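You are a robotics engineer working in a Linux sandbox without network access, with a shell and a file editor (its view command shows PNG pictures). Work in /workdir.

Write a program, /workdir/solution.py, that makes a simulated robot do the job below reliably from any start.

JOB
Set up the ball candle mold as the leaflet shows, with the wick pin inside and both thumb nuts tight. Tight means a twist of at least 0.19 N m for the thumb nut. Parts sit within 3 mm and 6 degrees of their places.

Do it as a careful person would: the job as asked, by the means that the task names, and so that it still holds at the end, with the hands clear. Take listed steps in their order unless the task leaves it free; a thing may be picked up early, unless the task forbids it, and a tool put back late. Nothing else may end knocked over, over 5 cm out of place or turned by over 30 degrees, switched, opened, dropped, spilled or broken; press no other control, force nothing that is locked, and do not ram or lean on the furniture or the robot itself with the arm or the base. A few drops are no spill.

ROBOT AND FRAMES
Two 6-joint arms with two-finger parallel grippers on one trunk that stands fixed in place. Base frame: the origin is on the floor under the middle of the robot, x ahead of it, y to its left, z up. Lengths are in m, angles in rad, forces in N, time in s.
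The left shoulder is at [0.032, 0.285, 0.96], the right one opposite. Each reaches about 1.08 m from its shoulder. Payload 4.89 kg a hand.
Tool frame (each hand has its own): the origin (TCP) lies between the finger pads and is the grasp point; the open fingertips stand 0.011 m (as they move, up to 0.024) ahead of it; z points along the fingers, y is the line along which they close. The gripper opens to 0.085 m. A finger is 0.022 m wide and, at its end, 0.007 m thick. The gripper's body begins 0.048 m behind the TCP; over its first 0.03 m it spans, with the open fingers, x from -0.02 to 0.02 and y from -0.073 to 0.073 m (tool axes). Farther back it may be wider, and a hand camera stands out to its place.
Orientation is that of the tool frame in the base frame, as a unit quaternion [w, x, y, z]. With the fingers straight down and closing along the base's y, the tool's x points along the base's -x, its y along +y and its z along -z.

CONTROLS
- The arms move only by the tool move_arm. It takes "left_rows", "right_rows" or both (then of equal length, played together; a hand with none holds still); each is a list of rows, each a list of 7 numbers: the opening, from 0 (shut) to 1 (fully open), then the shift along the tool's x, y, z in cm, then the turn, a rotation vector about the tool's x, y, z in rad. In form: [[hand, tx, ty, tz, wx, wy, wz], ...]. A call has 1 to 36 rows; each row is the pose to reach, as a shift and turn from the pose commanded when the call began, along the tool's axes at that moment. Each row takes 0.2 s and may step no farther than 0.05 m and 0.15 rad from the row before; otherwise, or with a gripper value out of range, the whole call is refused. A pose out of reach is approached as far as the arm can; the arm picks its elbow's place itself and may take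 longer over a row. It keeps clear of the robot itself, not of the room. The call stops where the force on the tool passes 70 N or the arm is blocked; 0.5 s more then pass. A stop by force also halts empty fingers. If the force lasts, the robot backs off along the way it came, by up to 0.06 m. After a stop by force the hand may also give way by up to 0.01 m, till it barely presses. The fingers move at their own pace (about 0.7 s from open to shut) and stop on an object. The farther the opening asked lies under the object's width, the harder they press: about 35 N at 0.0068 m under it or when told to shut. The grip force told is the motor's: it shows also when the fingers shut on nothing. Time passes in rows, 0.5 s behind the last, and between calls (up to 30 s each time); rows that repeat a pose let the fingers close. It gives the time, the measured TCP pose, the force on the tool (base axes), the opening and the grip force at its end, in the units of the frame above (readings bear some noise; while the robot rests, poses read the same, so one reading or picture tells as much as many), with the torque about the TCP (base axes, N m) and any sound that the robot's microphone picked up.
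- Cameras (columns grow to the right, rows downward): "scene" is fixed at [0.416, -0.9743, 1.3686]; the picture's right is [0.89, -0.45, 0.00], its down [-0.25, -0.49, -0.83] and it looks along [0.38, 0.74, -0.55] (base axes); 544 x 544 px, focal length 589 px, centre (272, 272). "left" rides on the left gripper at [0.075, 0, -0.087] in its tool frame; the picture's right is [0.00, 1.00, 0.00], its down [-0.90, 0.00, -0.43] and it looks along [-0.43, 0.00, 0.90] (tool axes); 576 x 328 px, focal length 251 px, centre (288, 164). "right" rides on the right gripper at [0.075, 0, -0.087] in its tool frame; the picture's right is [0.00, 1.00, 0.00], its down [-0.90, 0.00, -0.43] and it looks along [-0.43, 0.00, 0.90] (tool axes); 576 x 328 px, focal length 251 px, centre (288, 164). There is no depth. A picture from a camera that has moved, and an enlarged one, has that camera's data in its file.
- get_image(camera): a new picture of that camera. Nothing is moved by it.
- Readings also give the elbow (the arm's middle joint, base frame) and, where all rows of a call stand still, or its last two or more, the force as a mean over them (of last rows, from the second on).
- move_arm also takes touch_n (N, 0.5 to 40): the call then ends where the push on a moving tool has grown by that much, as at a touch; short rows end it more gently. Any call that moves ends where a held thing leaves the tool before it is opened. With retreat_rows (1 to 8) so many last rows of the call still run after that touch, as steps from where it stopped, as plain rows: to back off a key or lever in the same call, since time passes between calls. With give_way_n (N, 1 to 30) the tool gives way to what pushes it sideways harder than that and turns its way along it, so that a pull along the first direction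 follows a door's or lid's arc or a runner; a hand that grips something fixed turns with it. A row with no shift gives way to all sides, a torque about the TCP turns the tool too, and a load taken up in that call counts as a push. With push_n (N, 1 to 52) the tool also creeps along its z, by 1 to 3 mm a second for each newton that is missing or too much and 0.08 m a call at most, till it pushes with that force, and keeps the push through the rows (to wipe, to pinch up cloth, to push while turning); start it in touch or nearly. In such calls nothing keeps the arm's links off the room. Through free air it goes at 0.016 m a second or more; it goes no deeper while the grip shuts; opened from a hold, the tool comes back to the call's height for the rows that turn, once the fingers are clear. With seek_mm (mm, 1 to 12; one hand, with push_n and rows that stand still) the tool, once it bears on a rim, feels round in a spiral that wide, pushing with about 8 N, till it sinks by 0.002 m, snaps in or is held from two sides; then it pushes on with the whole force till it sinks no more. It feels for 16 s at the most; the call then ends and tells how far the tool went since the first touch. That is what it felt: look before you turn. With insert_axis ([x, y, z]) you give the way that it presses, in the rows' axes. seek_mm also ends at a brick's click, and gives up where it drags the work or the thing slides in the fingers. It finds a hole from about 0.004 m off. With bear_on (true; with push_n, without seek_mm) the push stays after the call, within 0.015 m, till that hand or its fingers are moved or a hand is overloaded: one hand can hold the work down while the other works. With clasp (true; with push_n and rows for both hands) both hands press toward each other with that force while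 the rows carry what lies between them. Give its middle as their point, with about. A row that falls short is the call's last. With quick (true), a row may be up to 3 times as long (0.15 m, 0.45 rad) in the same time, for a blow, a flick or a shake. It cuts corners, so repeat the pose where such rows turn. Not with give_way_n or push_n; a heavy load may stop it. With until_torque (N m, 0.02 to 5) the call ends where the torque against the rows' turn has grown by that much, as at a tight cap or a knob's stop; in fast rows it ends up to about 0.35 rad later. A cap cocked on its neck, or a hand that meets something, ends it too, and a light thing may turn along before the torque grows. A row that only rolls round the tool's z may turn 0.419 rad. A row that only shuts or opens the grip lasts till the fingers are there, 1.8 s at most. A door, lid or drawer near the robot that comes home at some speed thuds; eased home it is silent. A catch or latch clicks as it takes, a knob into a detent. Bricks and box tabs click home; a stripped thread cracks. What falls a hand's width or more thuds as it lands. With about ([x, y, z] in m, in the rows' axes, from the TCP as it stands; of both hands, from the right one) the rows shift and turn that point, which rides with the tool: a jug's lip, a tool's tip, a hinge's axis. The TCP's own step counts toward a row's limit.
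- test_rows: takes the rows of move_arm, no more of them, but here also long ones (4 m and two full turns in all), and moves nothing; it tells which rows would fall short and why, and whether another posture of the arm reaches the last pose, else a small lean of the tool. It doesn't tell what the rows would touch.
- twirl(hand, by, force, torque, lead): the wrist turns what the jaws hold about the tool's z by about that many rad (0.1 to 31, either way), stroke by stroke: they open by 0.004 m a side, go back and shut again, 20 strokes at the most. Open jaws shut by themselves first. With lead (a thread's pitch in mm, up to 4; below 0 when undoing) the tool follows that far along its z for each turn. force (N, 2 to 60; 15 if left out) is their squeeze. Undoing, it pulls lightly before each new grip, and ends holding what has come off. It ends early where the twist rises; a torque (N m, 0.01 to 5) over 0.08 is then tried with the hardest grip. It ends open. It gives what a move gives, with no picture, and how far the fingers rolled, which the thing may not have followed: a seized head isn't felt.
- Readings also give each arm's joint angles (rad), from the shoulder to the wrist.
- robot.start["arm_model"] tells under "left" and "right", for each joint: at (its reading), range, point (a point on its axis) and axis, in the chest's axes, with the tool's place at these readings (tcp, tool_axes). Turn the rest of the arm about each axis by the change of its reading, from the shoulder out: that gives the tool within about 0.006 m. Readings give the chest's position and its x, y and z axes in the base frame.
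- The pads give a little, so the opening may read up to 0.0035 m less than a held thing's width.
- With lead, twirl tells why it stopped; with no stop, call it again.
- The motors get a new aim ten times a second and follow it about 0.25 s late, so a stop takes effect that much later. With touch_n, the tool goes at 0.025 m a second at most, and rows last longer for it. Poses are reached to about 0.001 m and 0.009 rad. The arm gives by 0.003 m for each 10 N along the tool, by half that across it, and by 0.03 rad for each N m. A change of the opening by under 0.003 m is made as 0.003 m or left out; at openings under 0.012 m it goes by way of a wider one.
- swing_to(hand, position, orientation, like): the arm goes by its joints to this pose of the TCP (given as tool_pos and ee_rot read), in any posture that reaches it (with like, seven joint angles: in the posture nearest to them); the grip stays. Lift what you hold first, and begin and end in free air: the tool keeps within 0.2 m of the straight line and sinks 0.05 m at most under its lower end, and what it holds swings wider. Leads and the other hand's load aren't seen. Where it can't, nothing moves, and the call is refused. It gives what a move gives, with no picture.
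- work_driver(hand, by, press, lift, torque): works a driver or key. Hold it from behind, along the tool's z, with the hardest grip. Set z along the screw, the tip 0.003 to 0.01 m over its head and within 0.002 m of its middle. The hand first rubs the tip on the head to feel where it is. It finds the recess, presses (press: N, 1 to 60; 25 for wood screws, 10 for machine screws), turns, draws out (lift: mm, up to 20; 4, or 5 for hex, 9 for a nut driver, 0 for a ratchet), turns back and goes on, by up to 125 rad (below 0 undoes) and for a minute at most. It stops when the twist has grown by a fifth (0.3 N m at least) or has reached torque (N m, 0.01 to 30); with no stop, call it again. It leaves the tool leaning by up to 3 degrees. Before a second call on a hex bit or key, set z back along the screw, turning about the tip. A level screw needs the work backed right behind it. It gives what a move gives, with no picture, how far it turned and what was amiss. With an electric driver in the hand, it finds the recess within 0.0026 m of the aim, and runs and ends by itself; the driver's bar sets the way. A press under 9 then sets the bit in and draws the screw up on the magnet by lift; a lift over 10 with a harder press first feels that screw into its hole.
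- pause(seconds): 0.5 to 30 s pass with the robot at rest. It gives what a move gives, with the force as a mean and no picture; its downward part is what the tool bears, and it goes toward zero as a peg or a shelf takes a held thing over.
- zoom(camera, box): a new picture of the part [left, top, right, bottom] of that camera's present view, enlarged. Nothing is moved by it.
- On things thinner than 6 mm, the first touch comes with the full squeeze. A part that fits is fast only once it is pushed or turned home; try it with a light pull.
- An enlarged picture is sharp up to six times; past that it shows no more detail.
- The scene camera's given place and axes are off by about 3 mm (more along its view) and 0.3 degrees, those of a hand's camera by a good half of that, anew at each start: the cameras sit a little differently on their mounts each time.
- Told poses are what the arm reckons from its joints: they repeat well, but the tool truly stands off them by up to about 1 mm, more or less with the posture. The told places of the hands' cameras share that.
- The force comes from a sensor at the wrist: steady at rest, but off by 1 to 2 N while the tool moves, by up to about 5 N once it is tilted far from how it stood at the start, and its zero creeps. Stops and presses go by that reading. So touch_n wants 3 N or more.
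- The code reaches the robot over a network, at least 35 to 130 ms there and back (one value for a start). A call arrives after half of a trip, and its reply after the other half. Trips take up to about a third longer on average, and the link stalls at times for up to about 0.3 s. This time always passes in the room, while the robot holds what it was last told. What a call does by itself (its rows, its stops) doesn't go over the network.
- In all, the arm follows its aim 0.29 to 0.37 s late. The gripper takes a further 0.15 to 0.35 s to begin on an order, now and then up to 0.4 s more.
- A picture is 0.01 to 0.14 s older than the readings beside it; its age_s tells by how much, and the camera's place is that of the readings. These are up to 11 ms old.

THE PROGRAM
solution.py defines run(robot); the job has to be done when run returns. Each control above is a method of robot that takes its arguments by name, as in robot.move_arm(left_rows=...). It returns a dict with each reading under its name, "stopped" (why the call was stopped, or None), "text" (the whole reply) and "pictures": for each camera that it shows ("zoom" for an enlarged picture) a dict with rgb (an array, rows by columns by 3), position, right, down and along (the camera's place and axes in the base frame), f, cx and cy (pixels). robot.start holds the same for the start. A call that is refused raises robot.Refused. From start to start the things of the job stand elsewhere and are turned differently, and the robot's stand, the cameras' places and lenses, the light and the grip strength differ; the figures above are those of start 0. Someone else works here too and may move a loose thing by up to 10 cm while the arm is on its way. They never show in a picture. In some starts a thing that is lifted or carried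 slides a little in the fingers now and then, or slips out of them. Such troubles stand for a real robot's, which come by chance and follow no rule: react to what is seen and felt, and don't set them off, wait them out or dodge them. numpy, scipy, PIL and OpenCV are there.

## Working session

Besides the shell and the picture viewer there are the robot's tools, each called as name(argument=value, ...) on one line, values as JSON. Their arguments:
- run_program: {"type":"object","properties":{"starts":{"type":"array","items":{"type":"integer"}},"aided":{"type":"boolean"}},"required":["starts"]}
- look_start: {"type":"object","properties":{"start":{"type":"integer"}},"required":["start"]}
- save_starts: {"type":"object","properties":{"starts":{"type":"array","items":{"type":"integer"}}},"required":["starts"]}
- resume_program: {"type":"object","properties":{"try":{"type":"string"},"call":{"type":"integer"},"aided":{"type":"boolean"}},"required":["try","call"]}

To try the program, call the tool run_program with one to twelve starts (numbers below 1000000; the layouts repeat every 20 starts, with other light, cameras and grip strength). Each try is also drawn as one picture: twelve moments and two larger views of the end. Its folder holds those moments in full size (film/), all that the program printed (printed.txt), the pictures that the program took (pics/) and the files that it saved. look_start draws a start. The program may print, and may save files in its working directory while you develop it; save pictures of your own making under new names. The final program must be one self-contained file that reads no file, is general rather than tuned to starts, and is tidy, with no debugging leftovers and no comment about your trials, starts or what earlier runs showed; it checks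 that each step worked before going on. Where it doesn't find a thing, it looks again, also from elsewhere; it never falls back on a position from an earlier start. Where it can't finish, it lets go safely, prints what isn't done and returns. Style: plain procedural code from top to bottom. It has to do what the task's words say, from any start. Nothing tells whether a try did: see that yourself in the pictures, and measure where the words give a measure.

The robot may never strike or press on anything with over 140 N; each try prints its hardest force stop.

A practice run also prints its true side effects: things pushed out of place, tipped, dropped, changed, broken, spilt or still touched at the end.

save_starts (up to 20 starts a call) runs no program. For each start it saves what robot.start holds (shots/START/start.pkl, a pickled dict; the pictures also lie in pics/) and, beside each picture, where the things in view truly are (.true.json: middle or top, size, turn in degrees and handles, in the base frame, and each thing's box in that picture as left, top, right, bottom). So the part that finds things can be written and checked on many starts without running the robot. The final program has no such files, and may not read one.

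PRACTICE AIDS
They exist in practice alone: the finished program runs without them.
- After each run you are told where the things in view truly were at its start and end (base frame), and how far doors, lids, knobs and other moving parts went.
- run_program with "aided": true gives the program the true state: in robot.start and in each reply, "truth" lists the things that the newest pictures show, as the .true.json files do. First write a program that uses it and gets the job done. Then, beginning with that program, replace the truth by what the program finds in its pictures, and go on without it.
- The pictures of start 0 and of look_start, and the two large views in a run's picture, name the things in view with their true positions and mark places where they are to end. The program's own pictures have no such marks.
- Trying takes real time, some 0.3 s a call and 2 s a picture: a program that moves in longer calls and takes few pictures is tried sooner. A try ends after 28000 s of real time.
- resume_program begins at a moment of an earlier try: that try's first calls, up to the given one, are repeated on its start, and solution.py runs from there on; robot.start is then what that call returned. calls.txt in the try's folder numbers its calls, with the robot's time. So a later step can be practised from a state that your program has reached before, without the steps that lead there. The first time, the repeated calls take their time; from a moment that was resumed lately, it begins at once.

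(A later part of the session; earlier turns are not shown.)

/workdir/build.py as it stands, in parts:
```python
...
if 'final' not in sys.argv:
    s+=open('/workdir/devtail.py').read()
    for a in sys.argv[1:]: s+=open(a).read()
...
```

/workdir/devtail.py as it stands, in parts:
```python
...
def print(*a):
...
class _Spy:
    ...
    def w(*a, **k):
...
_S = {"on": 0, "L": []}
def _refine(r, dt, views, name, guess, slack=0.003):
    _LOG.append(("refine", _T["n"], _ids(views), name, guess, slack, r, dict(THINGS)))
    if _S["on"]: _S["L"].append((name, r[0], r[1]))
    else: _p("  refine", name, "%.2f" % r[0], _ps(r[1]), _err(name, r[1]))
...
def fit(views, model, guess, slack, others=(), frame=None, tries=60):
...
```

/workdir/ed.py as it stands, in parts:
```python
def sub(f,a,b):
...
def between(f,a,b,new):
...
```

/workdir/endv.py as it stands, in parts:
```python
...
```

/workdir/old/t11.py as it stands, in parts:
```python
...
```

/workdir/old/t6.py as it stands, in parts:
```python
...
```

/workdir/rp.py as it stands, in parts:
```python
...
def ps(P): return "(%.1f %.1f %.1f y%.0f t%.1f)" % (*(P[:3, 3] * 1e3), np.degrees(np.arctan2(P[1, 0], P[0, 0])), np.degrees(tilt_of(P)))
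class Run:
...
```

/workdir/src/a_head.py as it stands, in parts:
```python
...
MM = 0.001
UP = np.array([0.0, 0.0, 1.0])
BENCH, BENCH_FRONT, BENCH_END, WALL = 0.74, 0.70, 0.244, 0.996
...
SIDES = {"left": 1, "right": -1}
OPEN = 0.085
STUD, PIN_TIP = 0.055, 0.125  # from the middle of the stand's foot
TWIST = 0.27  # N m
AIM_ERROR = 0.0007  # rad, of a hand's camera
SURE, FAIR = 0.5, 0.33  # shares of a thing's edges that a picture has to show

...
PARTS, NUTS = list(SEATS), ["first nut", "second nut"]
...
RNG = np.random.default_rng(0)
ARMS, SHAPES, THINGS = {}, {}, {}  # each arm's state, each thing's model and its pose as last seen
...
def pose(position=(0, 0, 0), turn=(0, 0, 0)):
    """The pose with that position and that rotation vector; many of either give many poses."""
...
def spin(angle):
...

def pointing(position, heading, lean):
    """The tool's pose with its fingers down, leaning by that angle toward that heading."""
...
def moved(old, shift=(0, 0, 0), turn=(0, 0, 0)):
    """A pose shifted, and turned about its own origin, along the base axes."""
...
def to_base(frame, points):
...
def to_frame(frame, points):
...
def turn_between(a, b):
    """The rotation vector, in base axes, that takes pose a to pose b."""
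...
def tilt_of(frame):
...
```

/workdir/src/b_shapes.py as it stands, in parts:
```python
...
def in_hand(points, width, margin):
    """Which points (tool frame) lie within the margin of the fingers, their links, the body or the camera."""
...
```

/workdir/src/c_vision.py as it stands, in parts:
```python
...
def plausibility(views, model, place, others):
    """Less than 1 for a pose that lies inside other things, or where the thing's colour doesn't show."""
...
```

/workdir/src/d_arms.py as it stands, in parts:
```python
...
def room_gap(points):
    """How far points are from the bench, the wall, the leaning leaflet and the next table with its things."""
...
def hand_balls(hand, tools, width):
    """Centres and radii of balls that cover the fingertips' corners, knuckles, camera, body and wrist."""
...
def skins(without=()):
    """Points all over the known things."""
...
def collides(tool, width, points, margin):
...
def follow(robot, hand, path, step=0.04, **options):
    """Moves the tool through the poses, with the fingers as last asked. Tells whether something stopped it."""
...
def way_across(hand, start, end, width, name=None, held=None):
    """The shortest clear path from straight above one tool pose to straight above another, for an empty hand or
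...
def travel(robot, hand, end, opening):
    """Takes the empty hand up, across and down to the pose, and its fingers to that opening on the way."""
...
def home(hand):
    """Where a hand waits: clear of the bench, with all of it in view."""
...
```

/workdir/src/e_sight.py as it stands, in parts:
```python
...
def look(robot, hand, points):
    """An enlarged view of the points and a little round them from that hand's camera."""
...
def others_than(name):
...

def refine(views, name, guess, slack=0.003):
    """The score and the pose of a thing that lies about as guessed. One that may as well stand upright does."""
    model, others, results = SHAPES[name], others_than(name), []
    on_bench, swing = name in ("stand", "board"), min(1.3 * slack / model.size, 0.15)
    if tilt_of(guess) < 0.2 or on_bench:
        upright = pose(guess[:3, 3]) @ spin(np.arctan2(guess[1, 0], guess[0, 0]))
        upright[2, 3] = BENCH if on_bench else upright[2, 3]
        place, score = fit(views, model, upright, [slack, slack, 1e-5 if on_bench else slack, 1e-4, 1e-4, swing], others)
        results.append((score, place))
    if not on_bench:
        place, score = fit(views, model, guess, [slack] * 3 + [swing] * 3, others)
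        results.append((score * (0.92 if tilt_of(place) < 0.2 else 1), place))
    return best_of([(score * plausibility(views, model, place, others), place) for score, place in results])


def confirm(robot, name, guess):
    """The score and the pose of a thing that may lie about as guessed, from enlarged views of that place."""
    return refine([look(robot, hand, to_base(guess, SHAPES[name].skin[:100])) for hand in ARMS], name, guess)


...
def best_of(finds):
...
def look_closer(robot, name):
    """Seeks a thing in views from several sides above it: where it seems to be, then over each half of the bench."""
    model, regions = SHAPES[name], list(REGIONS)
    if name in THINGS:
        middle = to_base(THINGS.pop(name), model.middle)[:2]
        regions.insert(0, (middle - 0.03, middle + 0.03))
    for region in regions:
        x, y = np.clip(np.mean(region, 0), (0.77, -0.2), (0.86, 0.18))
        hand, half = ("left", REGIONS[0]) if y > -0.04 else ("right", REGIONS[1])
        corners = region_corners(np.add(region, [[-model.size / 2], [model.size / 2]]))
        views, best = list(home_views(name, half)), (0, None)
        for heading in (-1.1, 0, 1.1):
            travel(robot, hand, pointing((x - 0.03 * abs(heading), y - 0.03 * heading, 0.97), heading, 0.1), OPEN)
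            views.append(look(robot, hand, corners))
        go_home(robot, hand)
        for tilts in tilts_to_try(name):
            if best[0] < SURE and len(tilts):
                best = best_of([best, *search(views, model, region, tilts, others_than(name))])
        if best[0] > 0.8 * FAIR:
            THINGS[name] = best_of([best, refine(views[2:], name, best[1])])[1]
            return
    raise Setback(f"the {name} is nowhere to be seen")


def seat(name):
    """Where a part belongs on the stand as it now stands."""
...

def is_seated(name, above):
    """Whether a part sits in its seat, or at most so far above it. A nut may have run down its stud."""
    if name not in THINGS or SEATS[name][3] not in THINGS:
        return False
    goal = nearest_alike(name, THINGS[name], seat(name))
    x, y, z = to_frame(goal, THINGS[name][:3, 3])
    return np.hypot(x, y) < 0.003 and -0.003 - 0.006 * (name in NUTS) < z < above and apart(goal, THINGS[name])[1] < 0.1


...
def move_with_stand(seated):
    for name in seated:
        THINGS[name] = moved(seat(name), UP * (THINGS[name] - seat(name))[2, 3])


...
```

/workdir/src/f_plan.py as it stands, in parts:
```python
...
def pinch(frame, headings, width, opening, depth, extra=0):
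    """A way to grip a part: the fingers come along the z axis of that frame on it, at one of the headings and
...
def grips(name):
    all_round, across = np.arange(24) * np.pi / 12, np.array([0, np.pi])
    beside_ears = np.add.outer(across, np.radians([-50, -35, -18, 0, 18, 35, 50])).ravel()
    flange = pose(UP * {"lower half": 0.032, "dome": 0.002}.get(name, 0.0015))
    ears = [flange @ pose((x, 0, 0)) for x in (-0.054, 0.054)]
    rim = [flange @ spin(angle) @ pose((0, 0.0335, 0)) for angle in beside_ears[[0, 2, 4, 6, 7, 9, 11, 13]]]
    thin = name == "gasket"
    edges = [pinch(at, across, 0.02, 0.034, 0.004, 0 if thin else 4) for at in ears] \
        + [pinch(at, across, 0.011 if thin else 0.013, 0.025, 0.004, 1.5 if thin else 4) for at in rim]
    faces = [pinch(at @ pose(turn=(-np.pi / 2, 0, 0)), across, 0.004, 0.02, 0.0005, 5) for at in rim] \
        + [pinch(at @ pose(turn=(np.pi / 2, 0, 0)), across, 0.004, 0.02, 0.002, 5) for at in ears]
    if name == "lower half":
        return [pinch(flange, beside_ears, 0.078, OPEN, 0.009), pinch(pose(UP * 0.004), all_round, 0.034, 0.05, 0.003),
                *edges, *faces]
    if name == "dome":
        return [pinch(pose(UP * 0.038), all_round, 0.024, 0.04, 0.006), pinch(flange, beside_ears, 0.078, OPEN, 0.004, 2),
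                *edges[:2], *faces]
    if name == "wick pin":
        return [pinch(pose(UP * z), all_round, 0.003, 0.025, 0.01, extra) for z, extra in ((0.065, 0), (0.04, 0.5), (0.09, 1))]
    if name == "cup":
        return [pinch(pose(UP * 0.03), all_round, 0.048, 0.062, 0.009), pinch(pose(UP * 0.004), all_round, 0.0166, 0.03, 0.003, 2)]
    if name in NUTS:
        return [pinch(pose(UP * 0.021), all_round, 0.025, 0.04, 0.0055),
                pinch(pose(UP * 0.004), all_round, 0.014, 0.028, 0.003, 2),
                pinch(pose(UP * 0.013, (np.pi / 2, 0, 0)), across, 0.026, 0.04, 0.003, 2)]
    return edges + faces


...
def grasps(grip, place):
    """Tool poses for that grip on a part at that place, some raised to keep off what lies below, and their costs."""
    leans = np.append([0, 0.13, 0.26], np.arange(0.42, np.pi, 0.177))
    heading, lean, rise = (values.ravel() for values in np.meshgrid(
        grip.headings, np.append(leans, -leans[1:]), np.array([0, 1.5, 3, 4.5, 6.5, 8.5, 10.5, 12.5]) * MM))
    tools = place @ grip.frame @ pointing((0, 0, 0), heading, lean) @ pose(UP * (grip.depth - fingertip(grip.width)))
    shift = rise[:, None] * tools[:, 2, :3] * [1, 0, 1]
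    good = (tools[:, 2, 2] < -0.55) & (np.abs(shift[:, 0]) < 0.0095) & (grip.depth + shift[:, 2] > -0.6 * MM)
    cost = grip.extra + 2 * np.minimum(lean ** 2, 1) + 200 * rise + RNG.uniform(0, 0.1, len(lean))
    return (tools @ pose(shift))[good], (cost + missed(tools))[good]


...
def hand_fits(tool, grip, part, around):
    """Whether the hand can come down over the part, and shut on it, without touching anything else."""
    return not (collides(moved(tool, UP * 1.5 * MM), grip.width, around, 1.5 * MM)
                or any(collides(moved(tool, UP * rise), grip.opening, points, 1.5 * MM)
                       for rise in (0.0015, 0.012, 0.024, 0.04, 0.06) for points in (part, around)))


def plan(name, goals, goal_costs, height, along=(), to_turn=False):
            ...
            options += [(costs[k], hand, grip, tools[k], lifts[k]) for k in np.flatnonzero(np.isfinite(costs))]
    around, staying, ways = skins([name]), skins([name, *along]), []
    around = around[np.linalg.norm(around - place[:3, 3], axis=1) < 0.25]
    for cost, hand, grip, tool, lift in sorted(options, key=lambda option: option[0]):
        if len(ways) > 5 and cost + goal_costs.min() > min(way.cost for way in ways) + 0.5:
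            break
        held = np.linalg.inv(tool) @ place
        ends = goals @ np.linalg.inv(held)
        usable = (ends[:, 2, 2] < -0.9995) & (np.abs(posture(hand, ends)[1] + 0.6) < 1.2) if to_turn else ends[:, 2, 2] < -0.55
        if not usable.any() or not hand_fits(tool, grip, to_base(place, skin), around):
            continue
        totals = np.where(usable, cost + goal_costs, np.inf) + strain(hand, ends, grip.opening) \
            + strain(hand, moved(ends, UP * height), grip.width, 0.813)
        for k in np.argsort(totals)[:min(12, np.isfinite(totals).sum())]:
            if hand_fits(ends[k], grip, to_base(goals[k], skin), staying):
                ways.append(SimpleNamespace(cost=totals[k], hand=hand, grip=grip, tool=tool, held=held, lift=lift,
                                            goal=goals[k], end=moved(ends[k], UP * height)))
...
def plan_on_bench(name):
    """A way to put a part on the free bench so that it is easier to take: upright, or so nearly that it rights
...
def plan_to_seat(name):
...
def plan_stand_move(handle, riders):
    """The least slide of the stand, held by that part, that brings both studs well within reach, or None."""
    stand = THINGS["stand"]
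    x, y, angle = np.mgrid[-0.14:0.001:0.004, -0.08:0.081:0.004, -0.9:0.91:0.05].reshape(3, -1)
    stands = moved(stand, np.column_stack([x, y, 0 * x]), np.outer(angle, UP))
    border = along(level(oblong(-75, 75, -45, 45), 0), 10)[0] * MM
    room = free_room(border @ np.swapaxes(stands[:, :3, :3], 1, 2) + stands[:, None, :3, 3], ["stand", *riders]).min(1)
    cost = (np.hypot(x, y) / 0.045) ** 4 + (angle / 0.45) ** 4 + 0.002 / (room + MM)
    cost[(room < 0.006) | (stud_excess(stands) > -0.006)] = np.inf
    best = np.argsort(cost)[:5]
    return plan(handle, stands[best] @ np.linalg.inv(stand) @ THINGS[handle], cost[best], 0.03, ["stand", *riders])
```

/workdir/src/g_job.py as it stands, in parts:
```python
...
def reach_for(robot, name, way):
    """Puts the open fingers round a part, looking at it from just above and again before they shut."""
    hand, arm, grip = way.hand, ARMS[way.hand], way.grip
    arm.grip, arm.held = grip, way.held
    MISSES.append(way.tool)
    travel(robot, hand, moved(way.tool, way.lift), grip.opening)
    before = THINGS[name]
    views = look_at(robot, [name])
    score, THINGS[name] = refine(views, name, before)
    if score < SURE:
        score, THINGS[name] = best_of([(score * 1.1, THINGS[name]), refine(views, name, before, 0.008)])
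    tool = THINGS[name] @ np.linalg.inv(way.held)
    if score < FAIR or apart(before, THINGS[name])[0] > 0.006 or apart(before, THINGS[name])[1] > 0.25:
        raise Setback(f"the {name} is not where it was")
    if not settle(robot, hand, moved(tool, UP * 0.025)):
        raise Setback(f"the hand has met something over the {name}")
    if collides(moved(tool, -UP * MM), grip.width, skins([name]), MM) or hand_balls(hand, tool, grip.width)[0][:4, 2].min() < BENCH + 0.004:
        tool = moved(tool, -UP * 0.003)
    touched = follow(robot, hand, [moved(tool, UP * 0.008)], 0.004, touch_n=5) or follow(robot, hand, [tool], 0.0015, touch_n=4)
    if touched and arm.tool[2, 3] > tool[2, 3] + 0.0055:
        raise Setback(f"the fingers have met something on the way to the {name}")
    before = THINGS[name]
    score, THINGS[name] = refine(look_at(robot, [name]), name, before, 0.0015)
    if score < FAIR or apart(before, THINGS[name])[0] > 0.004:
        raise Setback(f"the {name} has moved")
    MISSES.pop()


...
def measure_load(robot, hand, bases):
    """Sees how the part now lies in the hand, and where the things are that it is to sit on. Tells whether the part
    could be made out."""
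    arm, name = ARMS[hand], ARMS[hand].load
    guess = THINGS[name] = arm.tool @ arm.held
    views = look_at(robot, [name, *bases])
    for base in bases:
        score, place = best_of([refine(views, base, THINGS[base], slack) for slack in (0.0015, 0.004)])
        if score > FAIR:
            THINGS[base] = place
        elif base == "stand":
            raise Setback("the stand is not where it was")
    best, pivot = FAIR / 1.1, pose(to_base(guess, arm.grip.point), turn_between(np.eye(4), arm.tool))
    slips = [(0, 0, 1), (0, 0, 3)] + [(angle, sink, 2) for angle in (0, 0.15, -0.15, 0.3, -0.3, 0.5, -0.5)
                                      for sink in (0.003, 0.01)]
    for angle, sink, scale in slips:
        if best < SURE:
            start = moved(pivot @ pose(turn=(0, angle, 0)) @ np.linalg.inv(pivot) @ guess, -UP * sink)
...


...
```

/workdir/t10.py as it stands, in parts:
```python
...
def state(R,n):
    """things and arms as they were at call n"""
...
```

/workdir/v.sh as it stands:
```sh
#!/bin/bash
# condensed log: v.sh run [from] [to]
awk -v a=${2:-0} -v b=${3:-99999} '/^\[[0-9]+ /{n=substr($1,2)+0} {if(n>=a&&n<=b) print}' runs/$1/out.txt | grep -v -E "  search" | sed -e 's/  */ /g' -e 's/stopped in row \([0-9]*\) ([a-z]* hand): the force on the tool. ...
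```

```bash
cd /workdir; ./v.sh 019_start43 343 665 | grep -v "held " | cut -c1-330
```

```text
[343 646] INJECT glide [0.8188, -0.0334, 0.9298]
[345 658] PRINT Setback: the dome has slipped out of the fingers
[366 665] SURVEY lg 67s B78 C76 F73 N69 D69** (906 3 774.6 y-53 t125) S75 W65***** (826 -35 768.7 y-20 t60) G66
[374 750] refine wick pin 0.60 (826 -35 768.0 y-16 t60) err [0.1 0.1 0.2] y0 T60
[374 750] CLOSER wick pin (826 -35 768.0 y-16 t60) err [0.1 0.1 0.2] y0 T60 18s
[374 750] PLAN wick pin right 0.85 [ 0. 0. 65.] tool (777 -79 813.6 y-150 t135) end (819 -50 837.7 y118 t165) 0s
[377 774] refine wick pin 0.70 (826 -35 768.4 y-17 t60) err [-0. 0.3 0.5] y-0 T60
[382 780] refine wick pin 0.73 (826 -35 768.1 y-16 t60) err [0.1 0.1 0.3] y0 T60
[383 781] TOOK wick pin 0.0032
[399 803] move_arm right F [-0.3, -1.4, -1.1] M [0.26, -0.04, -0.01] w 0.0032 touch 13
[402 806] RELEASED
[416 812] SURVEY lw 185s B78 C75 F74 N68 D56 (906 2 773.9 y-53 t125) W59 S71 gasket:LOST(0.00 0.00 0.00 0.00 0.10)
[423 892] refine gasket 0.00 (816 -44 789.0 y-93 t1) err [-0.6 -0.3 0.5] y0 T0
[423 892] CLOSER gasket (816 -45 795.1 y-92 t19) err [-1.7 -0.6 6.6] y1 T0 178s
[423 892] PLAN gasket right 0.93 [-54. 0. 1.5] tool (810 11 822.0 y-94 t161) end (815 -102 817.3 y88 t173) 0s
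[427 928] refine gasket 0.19 (816 -44 788.0 y-94 t11) err [-1. -0.5 -0.6] y-1 T0
[427 928] refine gasket 0.00 (817 -45 788.0 y-93 t3) err [-0.6 -0.8 -0.5] y-0 T0
[427 928] PRINT Setback: the gasket is not where it was
[459 935] SURVEY w 292s B77 gasket:LOST(0.00 0.00 0.00 0.00) C74 F74 N68 D57 (906 3 774.2 y-53 t125) S71 L30********** !(816 -44 758.1 y87 t0) err [-0.1 0.1 4.1] y-1 T0 W55
[467 1084] refine lower half 0.52 (816 -44 758.0 y87 t0) err [ 0.4 -0.3 4. ] y-1 T0
[467 1084] CLOSER lower half (816 -44 758.0 y87 t0) err [ 0.4 -0.3 4. ] y-1 T0 131s
[467 1084] PLAN wick pin left 1.02 [ 0. 0. 65.] tool (814 -42 836.0 y148 t173) end (763 116 819.0 y148 t173) 1s
[471 1120] refine wick pin 0.66 (816 -43 759.1 y88 t0) err [-1.3 0.7 1.1] y0 T0
[476 1127] refine wick pin 0.65 (816 -44 759.5 y88 t0) err [-1. 0.3 1.5] y-0 T0
[477 1129] TOOK wick pin 0.0032
[485 1148] move_arm left F [-1.8, -0.4, 0.2] M [0.03, -0.25, 0.03] w 0.0032 touch 16
[486 1149] RELEASED
[501 1154] SURVEY g 13s B78 G72 C75 F74 N69 D58 (906 3 774.2 y-53 t125) L60** !(816 -44 758.1 y-93 t0) err [0.2 0.1 4.1] y-1 T0 S71 W75**
[501 1154] PLAN gasket None 1s
[501 1154] PLAN gasket None 1s
[501 1154] PLAN gasket None 0s
[501 1154] NUDGE gasket left (830 -36 816.9 y90 t163) [-55. 0. 0.] False 1s
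[520 1193] SURVEY 35s B77 C75 F74 N68 D58 (906 2 774.4 y-53 t125) L59 !(815 -45 758.1 y-92 t0) err [-0.8 0. 4.1] y0 T0 W69 S73 G44**** !(814 -42 791.9 y-92 t0) err [-2.5 2.8 3.4] y0 T0
[520 1193] PLAN gasket left 2.71 [-54. 0. 1.5] tool (815 12 816.6 y88 t180) end (740 163 769.6 y118 t180) 0s
[524 1234] refine gasket 0.00 (816 -45 789.3 y-92 t0) err [-0.5 0.4 0.8] y0 T0
[524 1234] refine gasket 0.00 (816 -45 789.3 y-92 t0) err [-0.5 0.4 0.8] y0 T0
[524 1234] PRINT Setback: the gasket is not where it was
[536 1241] SURVEY 140s B78 gasket:LOST(0.00 0.00 0.00 0.24) C74 F74 N67 D58 (906 3 774.2 y-53 t125) L58 !(815 -45 757.6 y-92 t0) err [-0.8 0.1 3.6] y0 T0 W69 S72
[536 1241] PLAN lower half right 0.03 [ 0. 0. 32.] tool (815 -45 794.2 y-142 t180) end (816 -45 790.7 y-142 t180) 1s
[540 1308] refine lower half 0.37 (815 -45 757.7 y-92 t0) err [-0.9 -0.3 3.7] y0 T0
[540 1308] refine lower half 0.36 (815 -45 757.7 y-92 t0) err [-0.9 -0.3 3.7] y0 T0
[545 1314] refine lower half 0.36 (815 -45 757.6 y-92 t0) err [-0.7 -0.4 3.6] y0 T0
[546 1315] TOOK lower half 0.0775
[555 1327] move_arm right F [-0.4, -0.1, 0.2] M [0.13, -0.07, 0.02] w 0.0775 touch 20
[558 1329] RELEASED
[585 1336] SURVEY 185s B78 gasket:LOST(0.17 0.21 0.17) C75 F73 N68 D57 (906 3 774.2 y-53 t125) L31******* !(816 -45 757.9 y-92 t0) err [-1.4 0.1 3.9] y-0 T0 W69 S72
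[593 1456] refine lower half 0.51 (816 -45 757.5 y-92 t0) err [-1.1 -0. 3.5] y0 T0
[593 1456] CLOSER lower half (816 -45 757.5 y-92 t0) err [-1.1 -0. 3.5] y0 T0 70s
[593 1456] PLAN lower half right 0.06 [ 0. 0. 32.] tool (816 -45 794.2 y-142 t180) end (816 -45 790.7 y-142 t180) 1s
[597 1492] refine lower half 0.36 (815 -45 757.8 y-92 t0) err [-1.6 -0.2 3.8] y-0 T0
[597 1492] refine lower half 0.36 (815 -45 757.8 y-92 t0) err [-1.6 -0.2 3.8] y-0 T0
[602 1497] refine lower half 0.36 (816 -45 757.7 y-92 t0) err [-1.2 -0.4 3.7] y-0 T0
[603 1499] TOOK lower half 0.0775
[614 1512] move_arm right F [-0.9, -0.5, 0.8] M [0.16, -0.12, 0.0] w 0.0775 touch 20
[617 1514] RELEASED
[656 1521] SURVEY 163s B78 gasket:LOST(0.27 0.29 0.21 0.23 0.21 0.18 0.20 0.15) C75 F74 N68 D58 (906 3 774.1 y-53 t125) L31******** !(816 -45 757.9 y-92 t0) err [-1.7 0.4 3.9] y0 T0 W69 S71
[664 1650] refine lower half 0.51 (817 -45 757.2 y88 t0) err [-1. 0. 3.2] y0 T0
[664 1650] CLOSER lower half (817 -45 757.2 y88 t0) err [-1. 0. 3.2] y0 T0 97s
[664 1650] PLAN lower half right 0.02 [ 0. 0. 32.] tool (817 -45 793.9 y-142 t180) end (816 -45 790.7 y-142 t180) 1s
```

```bash
cd /workdir; python endv.py 019_start43:0.83,-0.04,0.79:366 019_start43:0.83,-0.04,0.79:416 019_start43:0.83,-0.04,0.79:586 019_start36:0.87,-0.01,0.79:396
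```

```text
(no output)
```

View /workdir/pics/a.png

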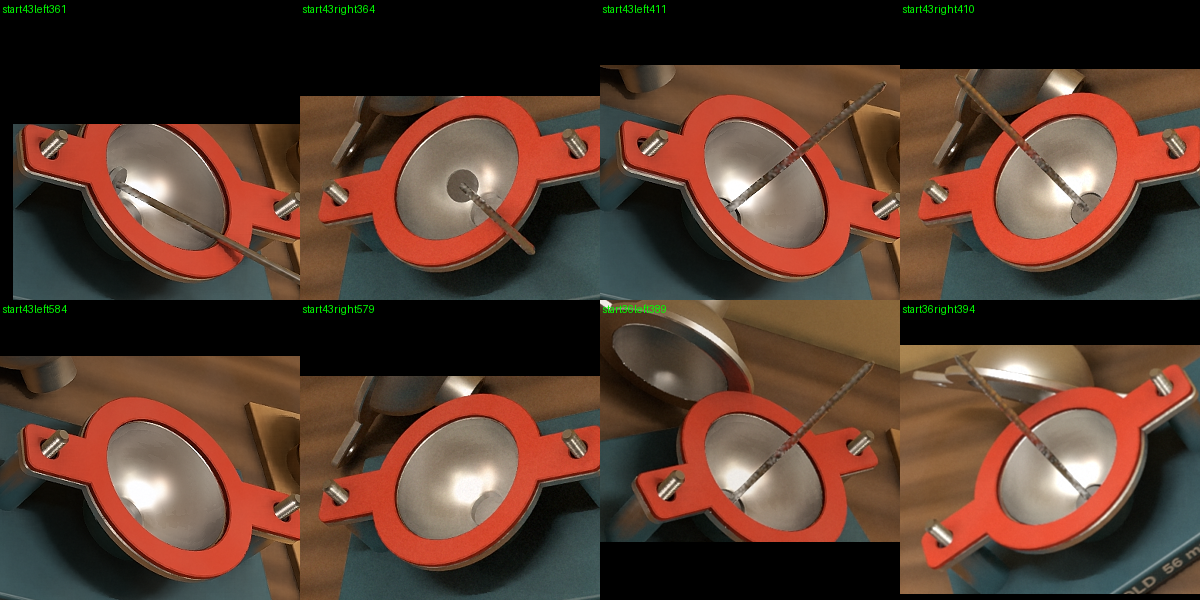

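```bash
cd /workdir; cat drops.py | head -30; python drops.py 2>&1 | tail -50
```

```text
import pickle,glob,sys,numpy as np,re
for d in sorted(sum([glob.glob('runs/%s*'%p) for p in sys.argv[1:]],[])):
    try: L=[e for e in pickle.load(open(d+'/log2.pkl','rb')) if e[0]=='call']
    except Exception: continue
    T=[(int(m[1]),m[2]) for m in re.finditer(r'\[(\d+) \d+\] TOOK ([a-z ]+) ',open(d+'/out.txt').read())]
    for e in L:
        if 'left the tool' in (e[4]['stopped'] or ''):
            n,name=[t for t in T if t[0]<e[1]][-1]; r0=[x for x in L if x[1]==n][0][4]; h='left' if 'left_rows' in e[3] else 'right'
            print(d[5:],name,'call+%d'%(e[1]-n),'dt %.1f'%(e[4]['t']-r0['t']),'moved',((np.array(e[4][h+'_tool_pos'])-r0[h+'_tool_pos'])*1e3).round())
```

```bash
cd /workdir; cat t10.py | head -40; cat t11.py; python endv.py 019_start35:0.965,-0.19,0.765:487 019_start44:0.82,-0.09,0.75:190 019_start39:0.92,-0.03,0.755:108 019_start43:0.9,0,0.76:366
```

```text
from rp import *
def state(R,n):
    """things and arms as they were at call n"""
    v=R.V[max(k for k in R.V if k<=n)]; THINGS.clear(); THINGS.update(v[6])
    for s in R.at('survey'):
        if v[1]<=s[1]<=n: THINGS.clear(); THINGS.update(s[3])
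    for h in SIDES: ARMS[h].load=None
    note([e for e in R.L if e[0]=='call' and e[1]<=n][-1][4])
def why(hand,end,width):
    arm=ARMS[hand]; points=skins([arm.load]); things=cKDTree(points)
    for rise in (0,0.04,0.08,0.12,0.16):
        height=min(arm.tool[2,3],end[2,3])+rise; path=glide(hand,*[moved(t,UP*max(0,height-t[2,3])) for t in (arm.tool,end)],np.zeros(3))
        st,roll,_=posture(hand,path); c,r=hand_balls(hand,path,width); g=(room_gap(c)-r)
        print(rise,len(path),'stretch %.3f@%d roll %.2f gap %.3f ball%d'%(st.max(),st.argmax(),abs(roll).max(),g.min(),g.min(0).argmin()),''.join('.' if np.isfinite(s) else 'X' for s in strain(hand,path,width,0.816)),''.join('C' if collides(t,width,points,0.007) else '.' for t in path), arm.load and load_passes(arm,path,things))
if __name__=='__main__':
    R=Run('018_start24'); state(R,276); w=plan_to_seat('gasket'); print(w.hand); why(w.hand,moved(THINGS['gasket']@np.linalg.inv(w.held),w.lift),w.grip.opening)
    R=Run('018_start21'); state(R,334); w=plan_on_bench('first nut'); arm=ARMS[w.hand]; arm.tool=THINGS['first nut']@np.linalg.inv(w.held); arm.load='first nut'; arm.held=w.held; print(w.hand,ps(arm.tool),ps(w.goal@np.linalg.inv(w.held))); why(w.hand,moved(w.goal,UP*0.02)@np.linalg.inv(w.held),w.grip.width)
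    R=Run('018_start32'); state(R,606); arm=ARMS['right']; arm.load='cup'; arm.held=np.linalg.inv(arm.tool)@THINGS['cup']; arm.grip=grips('cup')[0]; g=spare_spot('right'); print(ps(arm.tool),ps(g@np.linalg.inv(arm.held))); why('right',moved(g,UP*0.02)@np.linalg.inv(arm.held),arm.width)
from t6 import *
def random_lie(name,k):
    m=SHAPES[name]; st=THINGS['stand'][:2,3]
    while True:
        tilt=RNG.choice([0,*m.rests,*m.rests[:1]*2]) if name!='wick pin' else 1.52
        R=spin(RNG.uniform(0,7))@pose(turn=(0,tilt,0))@spin(RNG.uniform(0,7))
        if not m.is_round and 0<tilt<3: R=rest(name,R)
        xy=RNG.uniform([0.73,-0.27 if name not in('dome','lower half') else -0.12],[0.96,0.06 if name not in('dome','lower half') else 0.2])
        for lev in RNG.permutation([0,0.005,0.0125,0.014]):
            P=moved(lay(name,R,xy),UP*(lev+0.0003)); pts=to_base(P,m.skin); O=others_than(name)
            if any(in_core(o,to_frame(at,pts)).any() for o,at in O) or room_gap(pts+UP*0.01).min()<0.001: continue
            low=pts[pts[:,2]<pts[:,2].min()+0.0012]-UP*0.0025
            touch=(low[:,2]<BENCH)|np.any([in_core(o,to_frame(at,low)) for o,at in O],0)
            if touch.mean()>0.7: return P
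if __name__=='__main__':
  import pickle; fails=[]
  for name in sys.argv[2:]:
    name=name.replace('_',' '); n=int(sys.argv[1]); res=[]; t0=time.time()
    for k in range(n):
        scene(name,['017_start5','017_start1','017_start3'][k%3]); P=THINGS[name]=random_lie(name,k)
        way=plan_to_seat(name) or plan_on_bench(name); res.append(bool(way))
        if not way: fails.append((name,dict(THINGS))); print('  ',name,ps(P),'rel stand',(to_frame(THINGS['stand'],to_base(P,SHAPES[name].middle))*1e3).round(),flush=True)
    print(name,sum(res),'/',n,'%.0fs'%(time.time()-t0),flush=True)
  pickle.dump(fails,open('fails_%s.pkl'%sys.argv[2],'wb'))
```

View /workdir/pics/a.png

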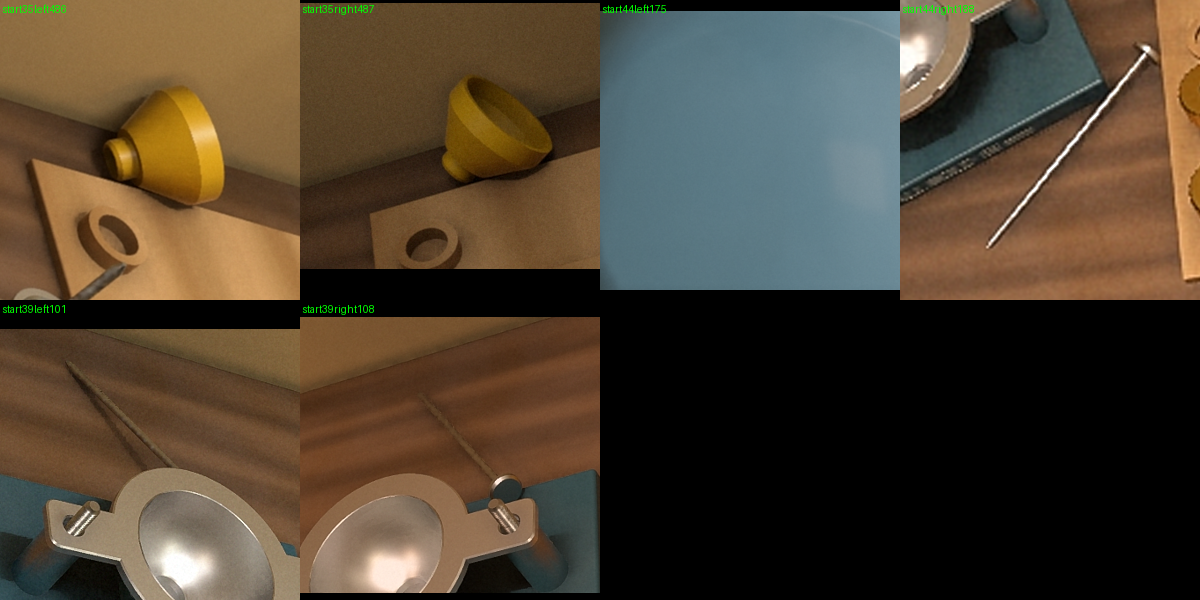

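```bash
cd /workdir; python drops.py 012 013 014 015 016 017 018 019 | awk '{$1=substr($1,1,3) substr($1,10); print}' | sed 's/  */ /g' | head -90
```

```text
0147 lower half call+3 dt 6.8 moved [ 117. -201. 45.]
0160 first nut call+1 dt 2.4 moved [ 0. -0. 36.]
0160 first nut call+1 dt 2.0 moved [-0. 0. 30.]
01711 second nut call+1 dt 2.8 moved [ 0. 0. 55.]
0173 wick pin call+6 dt 16.3 moved [-59. 261. 15.]
0173 dome call+1 dt 4.6 moved [ 0. 1. 86.]
0174 lower half call+1 dt 2.8 moved [ 0. -0. 50.]
0177 gasket call+1 dt 2.1 moved [ 0. 0. 30.]
01826 wick pin call+5 dt 13.8 moved [-31. 120. 27.]
01828 wick pin call+6 dt 12.8 moved [ -7. 124. 27.]
01830 lower half call+10 dt 20.3 moved [ 133. -196. 32.]
01832 dome call+4 dt 13.1 moved [-108. -120. 144.]
01832 second nut call+1 dt 1.9 moved [ 0. 0. 29.]
01935 dome call+2 dt 6.3 moved [-23. -46. 108.]
01935 first nut call+1 dt 3.2 moved [-0. 0. 53.]
01935 first nut call+1 dt 4.9 moved [ 1. 0. 97.]
01936 wick pin call+28 dt 42.2 moved [-97. 96. 13.]
01937 wick pin call+4 dt 6.9 moved [-4. 20. 57.]
01937 gasket call+1 dt 2.2 moved [-0. -0. 41.]
01938 first nut call+1 dt 1.8 moved [-0. -0. 30.]
01940 lower half call+1 dt 1.7 moved [-0. 0. 24.]
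01940 gasket call+1 dt 1.8 moved [-0. -0. 16.]
01941 dome call+1 dt 2.7 moved [-0. -0. 48.]
01943 lower half call+59 dt 55.9 moved [ -7. -158. 39.]
01943 gasket call+3 dt 13.4 moved [-75. 134. 128.]
01944 wick pin call+9 dt 16.7 moved [ 2. 133. 45.]
```

```bash
cd /workdir; cat > t13.py <<'EOF'
from t10 import *
R=Run('019_start44')
for e in R.L:
    if e[0]=='call' and e[2]=='move_arm' and (176<=e[1]<=182 or 201<=e[1]<=204 or 222<=e[1]<=226 or 244<=e[1]<=247):
        h='left' if 'left_rows' in e[3] else 'right'; r=e[4]
        print(e[1],h,len(e[3][h+'_rows']),e[3].get('touch_n'),np.array(r[h+'_tool_pos'])*1e3,r[h+'_contact_force'],r[h+'_moment'],r[h+'_opening'],(r['stopped'] or '')[:230])
for n,h in ((204,'left'),(226,'right'),(247,'right'),(179,'right')):
    state(R,n); t=ARMS[h].tool; w=ARMS[h].width
    for m in (0,1,2,3,4,6):
        print(n,m,[ (k,int(in_hand(to_frame(t,to_base(P,SHAPES[k].skin)),w,m*MM).sum())) for k,P in THINGS.items() if collides(t,w,to_base(P,SHAPES[k].skin),m*MM)])
    c,r=hand_balls(h,t,w); print((room_gap(c)-r)*1e3); print((c[:4]*1e3).round())
EOF
python t13.py
```

```text
177 right 2 6 [795.6 -62.  789.3] [0.7, 1.7, 0.4] [-0.2, 0.0, -0.16] 0.0252 
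178 right 6 5 [795.7 -62.1 769.6] [0.9, 1.7, 0.6] [-0.18, 0.03, -0.16] 0.0252 
179 right 6 4 [795.5 -61.5 766.5] [0.6, 1.6, 1.0] [-0.21, 0.02, -0.17] 0.0252 stopped in row 5 (right hand): the force on the tool changed by as much as was asked; the commanded pose now lies on the row's line, as far along as the tool got
182 right 1 None [795.3 -60.9 767.7] [0.3, 2.0, 3.2] [-0.21, 0.02, -0.16] 0.0 
202 left 3 6 [791.3 -62.7 785.1] [1.2, -4.1, 0.4] [0.44, 0.13, 0.23] 0.0252 
203 left 6 5 [791.4 -62.5 765.1] [2.0, -3.7, -0.1] [0.37, 0.16, 0.16] 0.0252 
204 left 6 4 [791.3 -62.5 764.3] [2.4, -4.4, 1.1] [0.42, 0.2, 0.18] 0.0252 stopped in row 4 (left hand): the force on the tool changed by as much as was asked; the commanded pose now lies on the row's line, as far along as the tool got
223 right 3 6 [793.5 -64.3 786.8] [0.5, 1.4, 0.5] [-0.15, -0.01, -0.12] 0.0252 
224 right 1 None [793.2 -64.3 785.7] [0.8, 1.8, 0.3] [-0.21, 0.0, -0.18] 0.0252 
225 right 5 5 [793.2 -65.2 766.6] [0.5, 1.8, 0.1] [-0.24, -0.02, -0.15] 0.0252 
226 right 6 4 [793.  -64.3 764.6] [0.8, 1.5, 1.5] [-0.21, 0.0, -0.13] 0.0252 stopped in row 5 (right hand): the force on the tool changed by as much as was asked; the commanded pose now lies on the row's line, as far along as the tool got
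245 right 2 6 [810.8 -86.4 789.2] [0.3, 1.5, 0.1] [-0.21, -0.03, -0.08] 0.0248 
246 right 5 5 [810.5 -86.8 771.1] [-0.7, 1.0, 1.8] [-0.21, -0.05, -0.09] 0.0248 
247 right 7 4 [809.9 -86.7 769.5] [-0.8, 0.1, 1.4] [-0.19, -0.02, -0.1] 0.0245 stopped in row 4 (right hand): the force on the tool changed by as much as was asked; the commanded pose now lies on the row's line, as far along as the tool got
204 0 []
204 1 []
204 2 []
204 3 []
204 4 []
204 6 []
[ 18.4  18.9   1.5   2.   46.8  48.   -0.5  95.3  65.  134.1  57.9  57.9  26.4]
[[793. -93. 758.]
 [822. -67. 759.]
 [784. -83. 742.]
 [812. -56. 742.]]
226 0 []
226 1 []
226 2 []
226 3 []
226 4 []
226 6 [('stand', 1), ('lower half', 1)]
[  2.2   1.7  18.9  18.4  49.   47.6 122.5  35.6  66.5 136.6 103.7 103.7 103.7]
[[814. -57. 742.]
 [785. -84. 742.]
 [824. -68. 759.]
 [795. -95. 758.]]
247 0 [('stand', 2)]
247 1 [('stand', 5)]
247 2 [('stand', 11), ('lower half', 1)]
247 3 [('stand', 15), ('lower half', 7)]
247 4 [('stand', 19), ('lower half', 16)]
247 6 [('stand', 35), ('lower half', 31)]
[  8.1   3.1  21.4  16.3  69.2  56.  128.4  60.1  88.8 173.9 134.  134.  134. ]
[[ 829.  -75.  748.]
 [ 802. -101.  743.]
 [ 840.  -89.  761.]
 [ 812. -115.  756.]]
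179 0 []
179 1 [('lower half', 2)]
179 2 [('lower half', 5)]
179 3 [('lower half', 14)]
179 4 [('lower half', 24)]
179 6 [('stand', 15), ('lower half', 37)]
[  1.5   6.4  17.9  22.8  44.2  56.6 123.7  38.3  68.7 139.2 120.  120.  120. ]
[[814. -57. 742.]
 [786. -83. 746.]
 [825. -66. 758.]
 [797. -93. 763.]]
```

```bash
cd /workdir; cp -r src old/src_ctx_b; cat ed.py; cat > t14.py <<'EOF'
from t10 import *
cases=[('019_start33',348,'first nut'),('019_start39',108,'wick pin'),('019_start44',172,'wick pin'),('019_start43',366,'dome'),('019_start36',330,'dome'),('019_start35',494,'cup'),('019_start35',598,'cup'),('019_start42',395,'second nut')]
def show(w): return 'None' if not w else '%s %.1f grip %s w%.0f tool %s goal %s'%(w.hand,w.cost,(w.grip.point*1e3).round(),w.grip.width*1e3,ps(w.tool),ps(w.goal))
for run,n,name in cases:
    R=Run(run); state(R,n)
    for h in SIDES: ARMS[h].tool=home(h)
    if name=='dome': THINGS['wick pin']=seat('wick pin')
    if 'level_spin' in globals(): THINGS[name]=level_spin(name,THINGS[name])
    print(run,name,ps(THINGS[name]),'stand',ps(THINGS['stand'])); t0=time.time()
    print('   seat ',show(plan_to_seat(name))); print('   bench',show(plan_on_bench(name)),'%.0fs'%(time.time()-t0),flush=True)
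EOF
python t14.py
```

```text
def sub(f,a,b):
    p='/workdir/'+(f if f.startswith('dev') else 'src/'+f); s=open(p).read(); assert s.count(a)==1,(f,s.count(a),a); open(p,'w').write(s.replace(a,b))
def between(f,a,b,new):
    p='/workdir/'+(f if f.startswith('dev') else 'src/'+f); s=open(p).read(); i=s.index(a); j=s.index(b,i) if b else len(s); open(p,'w').write(s[:i]+new+s[j:])
019_start33 first nut (915.9 -11.0 752.5 y30 t90.4) stand (809.9 5.7 740.0 y73 t0.0)
   seat  None
   bench right 4.3 grip [ 0.  0. 21.] w25 tool (917.6 -32.4 771.3 y-63 t154.0) goal (761.3 -88.6 752.5 y-61 t90.0) 1s
019_start39 wick pin (881.3 -62.0 762.2 y-73 t101.5) stand (844.4 -22.5 740.0 y91 t0.0)
   seat  None
   bench left 7.1 grip [ 0.  0. 65.] w3 tool (930.1 -22.3 770.1 y-142 t160.1) goal (832.6 88.2 747.0 y82 t87.1) 1sTraceback (most recent call last):
  File "/workdir/t14.py", line 9, in <module>
    print(run,name,ps(THINGS[name]),'stand',ps(THINGS['stand'])); t0=time.time()
                      ~~~~~~^^^^^^
KeyError: 'wick pin'
```

```bash
cd /workdir; cat > e1.py <<'EOF'
from ed import *
# seats and bases
sub('e_sight.py','''    return pose(np.append(THINGS[base][:2, 3], BENCH + height)) @ pose(turn=turn_between(np.eye(4), THINGS["stand"])) \\
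        @ pose((along_stand, 0, 0))''','''    stand = THINGS["stand"]
    centre = np.append(THINGS.get(base, stand)[:2, 3], BENCH + height)
    return pose(centre, turn_between(np.eye(4), stand)) @ pose((along_stand, 0, 0))''')
between('e_sight.py','def refine(','def confirm(','''def refine(views, name, guess, slack=0.003, is_base=False):
    """The score and the pose of a thing that lies about as guessed. One that may as well stand upright does. The
    stand, the board and a part that serves as a base can only have slid."""
    model, others, results = SHAPES[name], others_than(name), []
    slides, swing = is_base or name not in PARTS, min(1.3 * slack / model.size, 0.15)
    if tilt_of(guess) < 0.2 or slides:
        upright = pose(guess[:3, 3]) @ spin(np.arctan2(guess[1, 0], guess[0, 0]))
        if slides:
            upright[2, 3] = seat(name)[2, 3] if name in PARTS else BENCH
        play = [slack, slack, 1e-5 if slides else slack, 1e-4, 1e-4, swing]
        place, score = fit(views, model, upright, play, others)
        results.append((score, place))
    if not slides:
        place, score = fit(views, model, guess, [slack] * 3 + [swing] * 3, others)
        results.append((score * (0.92 if tilt_of(place) < 0.2 else 1), place))
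    return best_of([(score * plausibility(views, model, place, others), place) for score, place in results])


''')
sub('g_job.py','refine(views, base, THINGS[base], slack) for','refine(views, base, THINGS[base], slack, True) for')
sub('e_sight.py','''        THINGS[name] = moved(seat(name), UP * (THINGS[name] - seat(name))[2, 3])''','''        THINGS[name] = moved(seat(name), UP * (THINGS[name] - seat(name))[2, 3] * (name in NUTS))''')
sub('devtail.py','def _refine(r, dt, views, name, guess, slack=0.003):','def _refine(r, dt, views, name, guess, slack=0.003, b=False):')
# closer looks only from where the arm can go
sub('e_sight.py','''            travel(robot, hand, pointing((x - 0.03 * abs(heading), y - 0.03 * heading, 0.97), heading, 0.1), OPEN)
            views.append(look(robot, hand, corners))
''','''            for back in (0, 0.02, 0.04, 0.08):
                outlook = pointing((x - 0.03 * abs(heading) - back, y - 0.03 * heading, 0.97), heading, 0.1)
                if way_across(hand, ARMS[hand].tool, outlook, OPEN) is not None:
                    travel(robot, hand, outlook, OPEN)
                    views.append(look(robot, hand, corners))
                    break
''')
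sub('e_sight.py','refine(views[2:], name, best[1])','refine(views[2:] or views, name, best[1])')
# grips
sub('f_plan.py','''    return not (collides(moved(tool, UP * 1.5 * MM), grip.width, around, 1.5 * MM)
''','''    return not (collides(moved(tool, UP * 1.5 * MM), grip.width, around, 1.5 * MM)
                or collides(tool, grip.width + 0.004, part, 0)
''')
sub('f_plan.py','''    good = (tools[:, 2, 2] < -0.55) & (np.abs(shift[:, 0]) < 0.0095) & (grip.depth + shift[:, 2] > -0.6 * MM)
    cost = grip.extra + 2 * np.minimum(lean ** 2, 1) + 200 * rise + RNG.uniform(0, 0.1, len(lean))
''','''    overlap = grip.depth + shift[:, 2]
    good = (tools[:, 2, 2] < -STEEP) & (np.abs(shift[:, 0]) < 0.0095) & (overlap > -0.6 * MM)
    cost = grip.extra + 2 * np.minimum(lean ** 2, 1) + 200 * rise + np.exp(-overlap / MM) \\
        + RNG.uniform(0, 0.1, len(lean))
''')
sub('f_plan.py','else ends[:, 2, 2] < -0.55','else ends[:, 2, 2] < -STEEP')
sub('a_head.py','TWIST = 0.27  # N m\n','TWIST = 0.27  # N m\nSTEEP = 0.55  # the fingers point downward by at least this share\n')
sub('f_plan.py','''        return [pinch(pose(UP * 0.03), all_round, 0.048, 0.062, 0.009), pinch(pose(UP * 0.004), all_round, 0.0166, 0.03, 0.003, 2)]
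''','''        walls = [spin(angle) @ pose((0, 0.0229, 0.032)) for angle in all_round[::2]]
        return [pinch(pose(UP * 0.03), all_round, 0.048, 0.062, 0.009),
                pinch(pose(UP * 0.004), all_round, 0.0166, 0.03, 0.003, 2),
                *[pinch(at, across, 0.0035, 0.014, 0.003, 5) for at in walls]]
''')
sub('g_job.py','''    if collides(moved(tool, -UP * MM), grip.width, skins([name]), MM) or hand_balls(hand, tool, grip.width)[0][:4, 2].min() < BENCH + 0.004:
        tool = moved(tool, -UP * 0.003)
    touched = follow(robot, hand, [moved(tool, UP * 0.008)], 0.004, touch_n=5) or follow(robot, hand, [tool], 0.0015, touch_n=4)
    if touched and arm.tool[2, 3] > tool[2, 3] + 0.0055:
''','''    to_touch = hand_balls(hand, tool, grip.width)[0][:4, 2].min() < BENCH + 0.004 \\
        or collides(moved(tool, -UP * MM), grip.width, skins([name]), MM)
    if not follow(robot, hand, [moved(tool, UP * 0.008)], 0.004, touch_n=5):
        follow(robot, hand, [moved(tool, -UP * 0.004 * to_touch)], 0.0015, touch_n=4)
    if arm.tool[2, 3] > tool[2, 3] + 0.0045:
''')
sub('e_sight.py','def is_seated(','''def squared(name, place):
    """The same pose, but for a round part with its y axis level, so that level fingers can shut on it."""
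    return place @ spin(np.arctan2(place[2, 1], place[2, 0]) * SHAPES[name].is_round)


def is_seated(''')
EOF
python e1.py; sed -i "s/'019_start44',172/'019_start44',165/; s/'019_start35',494/'019_start35',487/; s/'019_start35',598/'019_start35',591/; s/'019_start36',330/'019_start36',323/; s/level_spin/squared/g" t14.py; python t14.py
```

```text
019_start33 first nut (915.9 -11.0 752.5 y-61 t90.4) stand (809.9 5.7 740.0 y73 t0.0)
   seat  None
   bench right 3.9 grip [ 0.  0. 21.] w25 tool (921.4 -30.3 770.0 y-62 t164.3) goal (763.0 -95.1 752.4 y-1 t90.0) 1s
019_start39 wick pin (881.3 -62.0 762.2 y32 t101.5) stand (844.4 -22.5 740.0 y91 t0.0)
   seat  None
   bench left 7.8 grip [ 0.  0. 65.] w3 tool (930.1 -18.5 768.0 y-145 t149.6) goal (832.6 88.2 746.4 y-13 t87.1) 1s
019_start44 wick pin (860.4 -136.8 746.6 y133 t93.7) stand (864.1 -32.3 740.0 y108 t0.0)
   seat  right 6.3 grip [ 0.  0. 90.] w3 tool (793.0 -64.7 764.1 y-47 t140.7) goal (865.2 -30.8 757.5 y-162 t0.0)
   bench left 6.9 grip [ 0.  0. 90.] w3 tool (793.0 -64.7 764.1 y133 t140.7) goal (750.0 -35.0 740.0 y58 t0.0) 1s
019_start43 dome (905.8 2.6 774.6 y-53 t125.1) stand (816.3 -44.8 740.0 y88 t0.0)
   seat  None
   bench right 8.0 grip [10. 32.  2.] w4 tool (879.5 -20.6 819.6 y-37 t144.7) goal (766.1 93.4 768.2 y137 t47.3) 2sTraceback (most recent call last):
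  File "/workdir/t14.py", line 8, in <module>
    if 'squared' in globals(): THINGS[name]=squared(name,THINGS[name])
                                                         ~~~~~~^^^^^^
KeyError: 'dome'
```

```bash
cd /workdir; grep -E "SURVEY" runs/019_start36/out.txt | tail -5 | cut -c1-250; grep -E "SURVEY" runs/019_start35/out.txt | sed -n '14,22p' | cut -c1-200; cat t6.py | head -30
```

```text
[245 396] SURVEY lw 7s B74 G67** C59 F65 N57 D62 S66 W53*
[279 443] SURVEY lwg 3s B75 G68 C59 F65 N56 D63 S70 W53*
[322 483] SURVEY lg 283s B76 C59 F66 N58 dome:LOST(0.05 0.03 0.10 0.10 0.10 0.30 0.09 0.09) S68 W49*** !(789 2 818.4 y135 t119) err [ 6.1  0.1 -2.7] y-0 T61 G65
[396 653] SURVEY lw 441s B76 C60 F66 N56 dome:LOST(0.10 0.11 0.10 0.11 0.10 0.11) W58* S66 gasket:LOST(0.17 0.07 0.09 0.19 0.21 0.17 0.09 0.25 0.05 0.21)
[449 841] SURVEY w 460s B76 gasket:LOST(0.20 0.17 0.18 0.17) C59 F66 N58 D60*** (918 16 776.1 y69 t68) S65 L29********** !(860 -15 757.8 y116 t0) err [-0.9  1.3  3.8] y0 T0 W57*
[419 605] SURVEY lwgdf 2s B74 C57 F56 N54 S72
[450 642] SURVEY lwgdfn 3s B73 C57 N60** S71 F54
[454 642] SURVEY lwgdfn 1s B73 C57 S71 N57
[458 642] SURVEY lwgdfn 1s B73 C57 S72
[487 684] SURVEY lwgdfn 9s B75 C62** (972 -188 746.0 y6 t57) S72
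[507 741] SURVEY lwgdfn 1s B75 C62* (972 -188 746.1 y3 t57) S72
[529 787] SURVEY lwgdfn 6s B75 C63** (981 -179 746.4 y-9 t55) S72
[547 840] SURVEY lwgdfn 1s B75 C50 (980 -180 746.2 y-10 t54) S72
[567 887] SURVEY lwgdfn 1s B76 C54 (987 -178 745.9 y-18 t56) S72
from rp import *
from scipy.optimize import minimize
def rest(name,turn):
    m=SHAPES[name]; pts=np.vstack([m.skin,m.points]); com=m.skin.mean(0); d=-turn[2,:3].copy()
    h=lambda d:((pts-com)@unit(d)).max()
    for k in range(1500):
        e=unit(d+RNG.normal(size=3)*0.02*(1-k/1600))
        if h(e)<h(d): d=e
    w=turn[:3,:3]@d; ax=np.cross(w,-UP); R=pose(turn=unit(ax)*np.arccos(np.clip(-w[2],-1,1)))@turn
    return R
def lay(name,R,xy):
    m=SHAPES[name]; pts=to_base(R,m.skin-m.middle); return pose([*xy,BENCH-pts[:,2].min()])@R@pose(-m.middle)
def scene(name,run='017_start5'):
    T=Run(run).at('survey')[0][3]; THINGS.clear(); THINGS.update(T)
    for n in PARTS[:PARTS.index(name)]: THINGS[n]=seat(n)
if __name__=='__main__':
  for name in sys.argv[2:]:
    name=name.replace('_',' '); res={}
    for k in range(int(sys.argv[1])):
        scene(name,['017_start5','017_start1','017_start3'][k%3]); m=SHAPES[name]
        R=rest(name,pose(turn=Rotation.random(random_state=k).as_rotvec()) if k%4==0 else spin(RNG.uniform(0,7))@pose(turn=(0,m.rests[0] if m.rests else 0,0))@spin(RNG.uniform(0,7)))
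        while True:
            xy=RNG.uniform([0.74,-0.2 if name not in('dome','lower half') else -0.1],[0.94,0.05 if name not in('dome','lower half') else 0.2]); P=lay(name,R,xy); pts=to_base(P,m.skin)
            if free_room(pts,[name]).min()>0.004: break
        THINGS[name]=P; seq='t%.0f'%np.degrees(tilt_of(P)); t0=time.time(); hd=np.degrees(np.arctan2(P[1,2],P[0,2]))
        for step in range(5):
            way=plan_to_seat(name)
            if way: seq+=' seat(%d)'%way.grip.extra; break
            try: way=plan_on_bench(name)
            except Setback: seq+=' FAIL'; break
```

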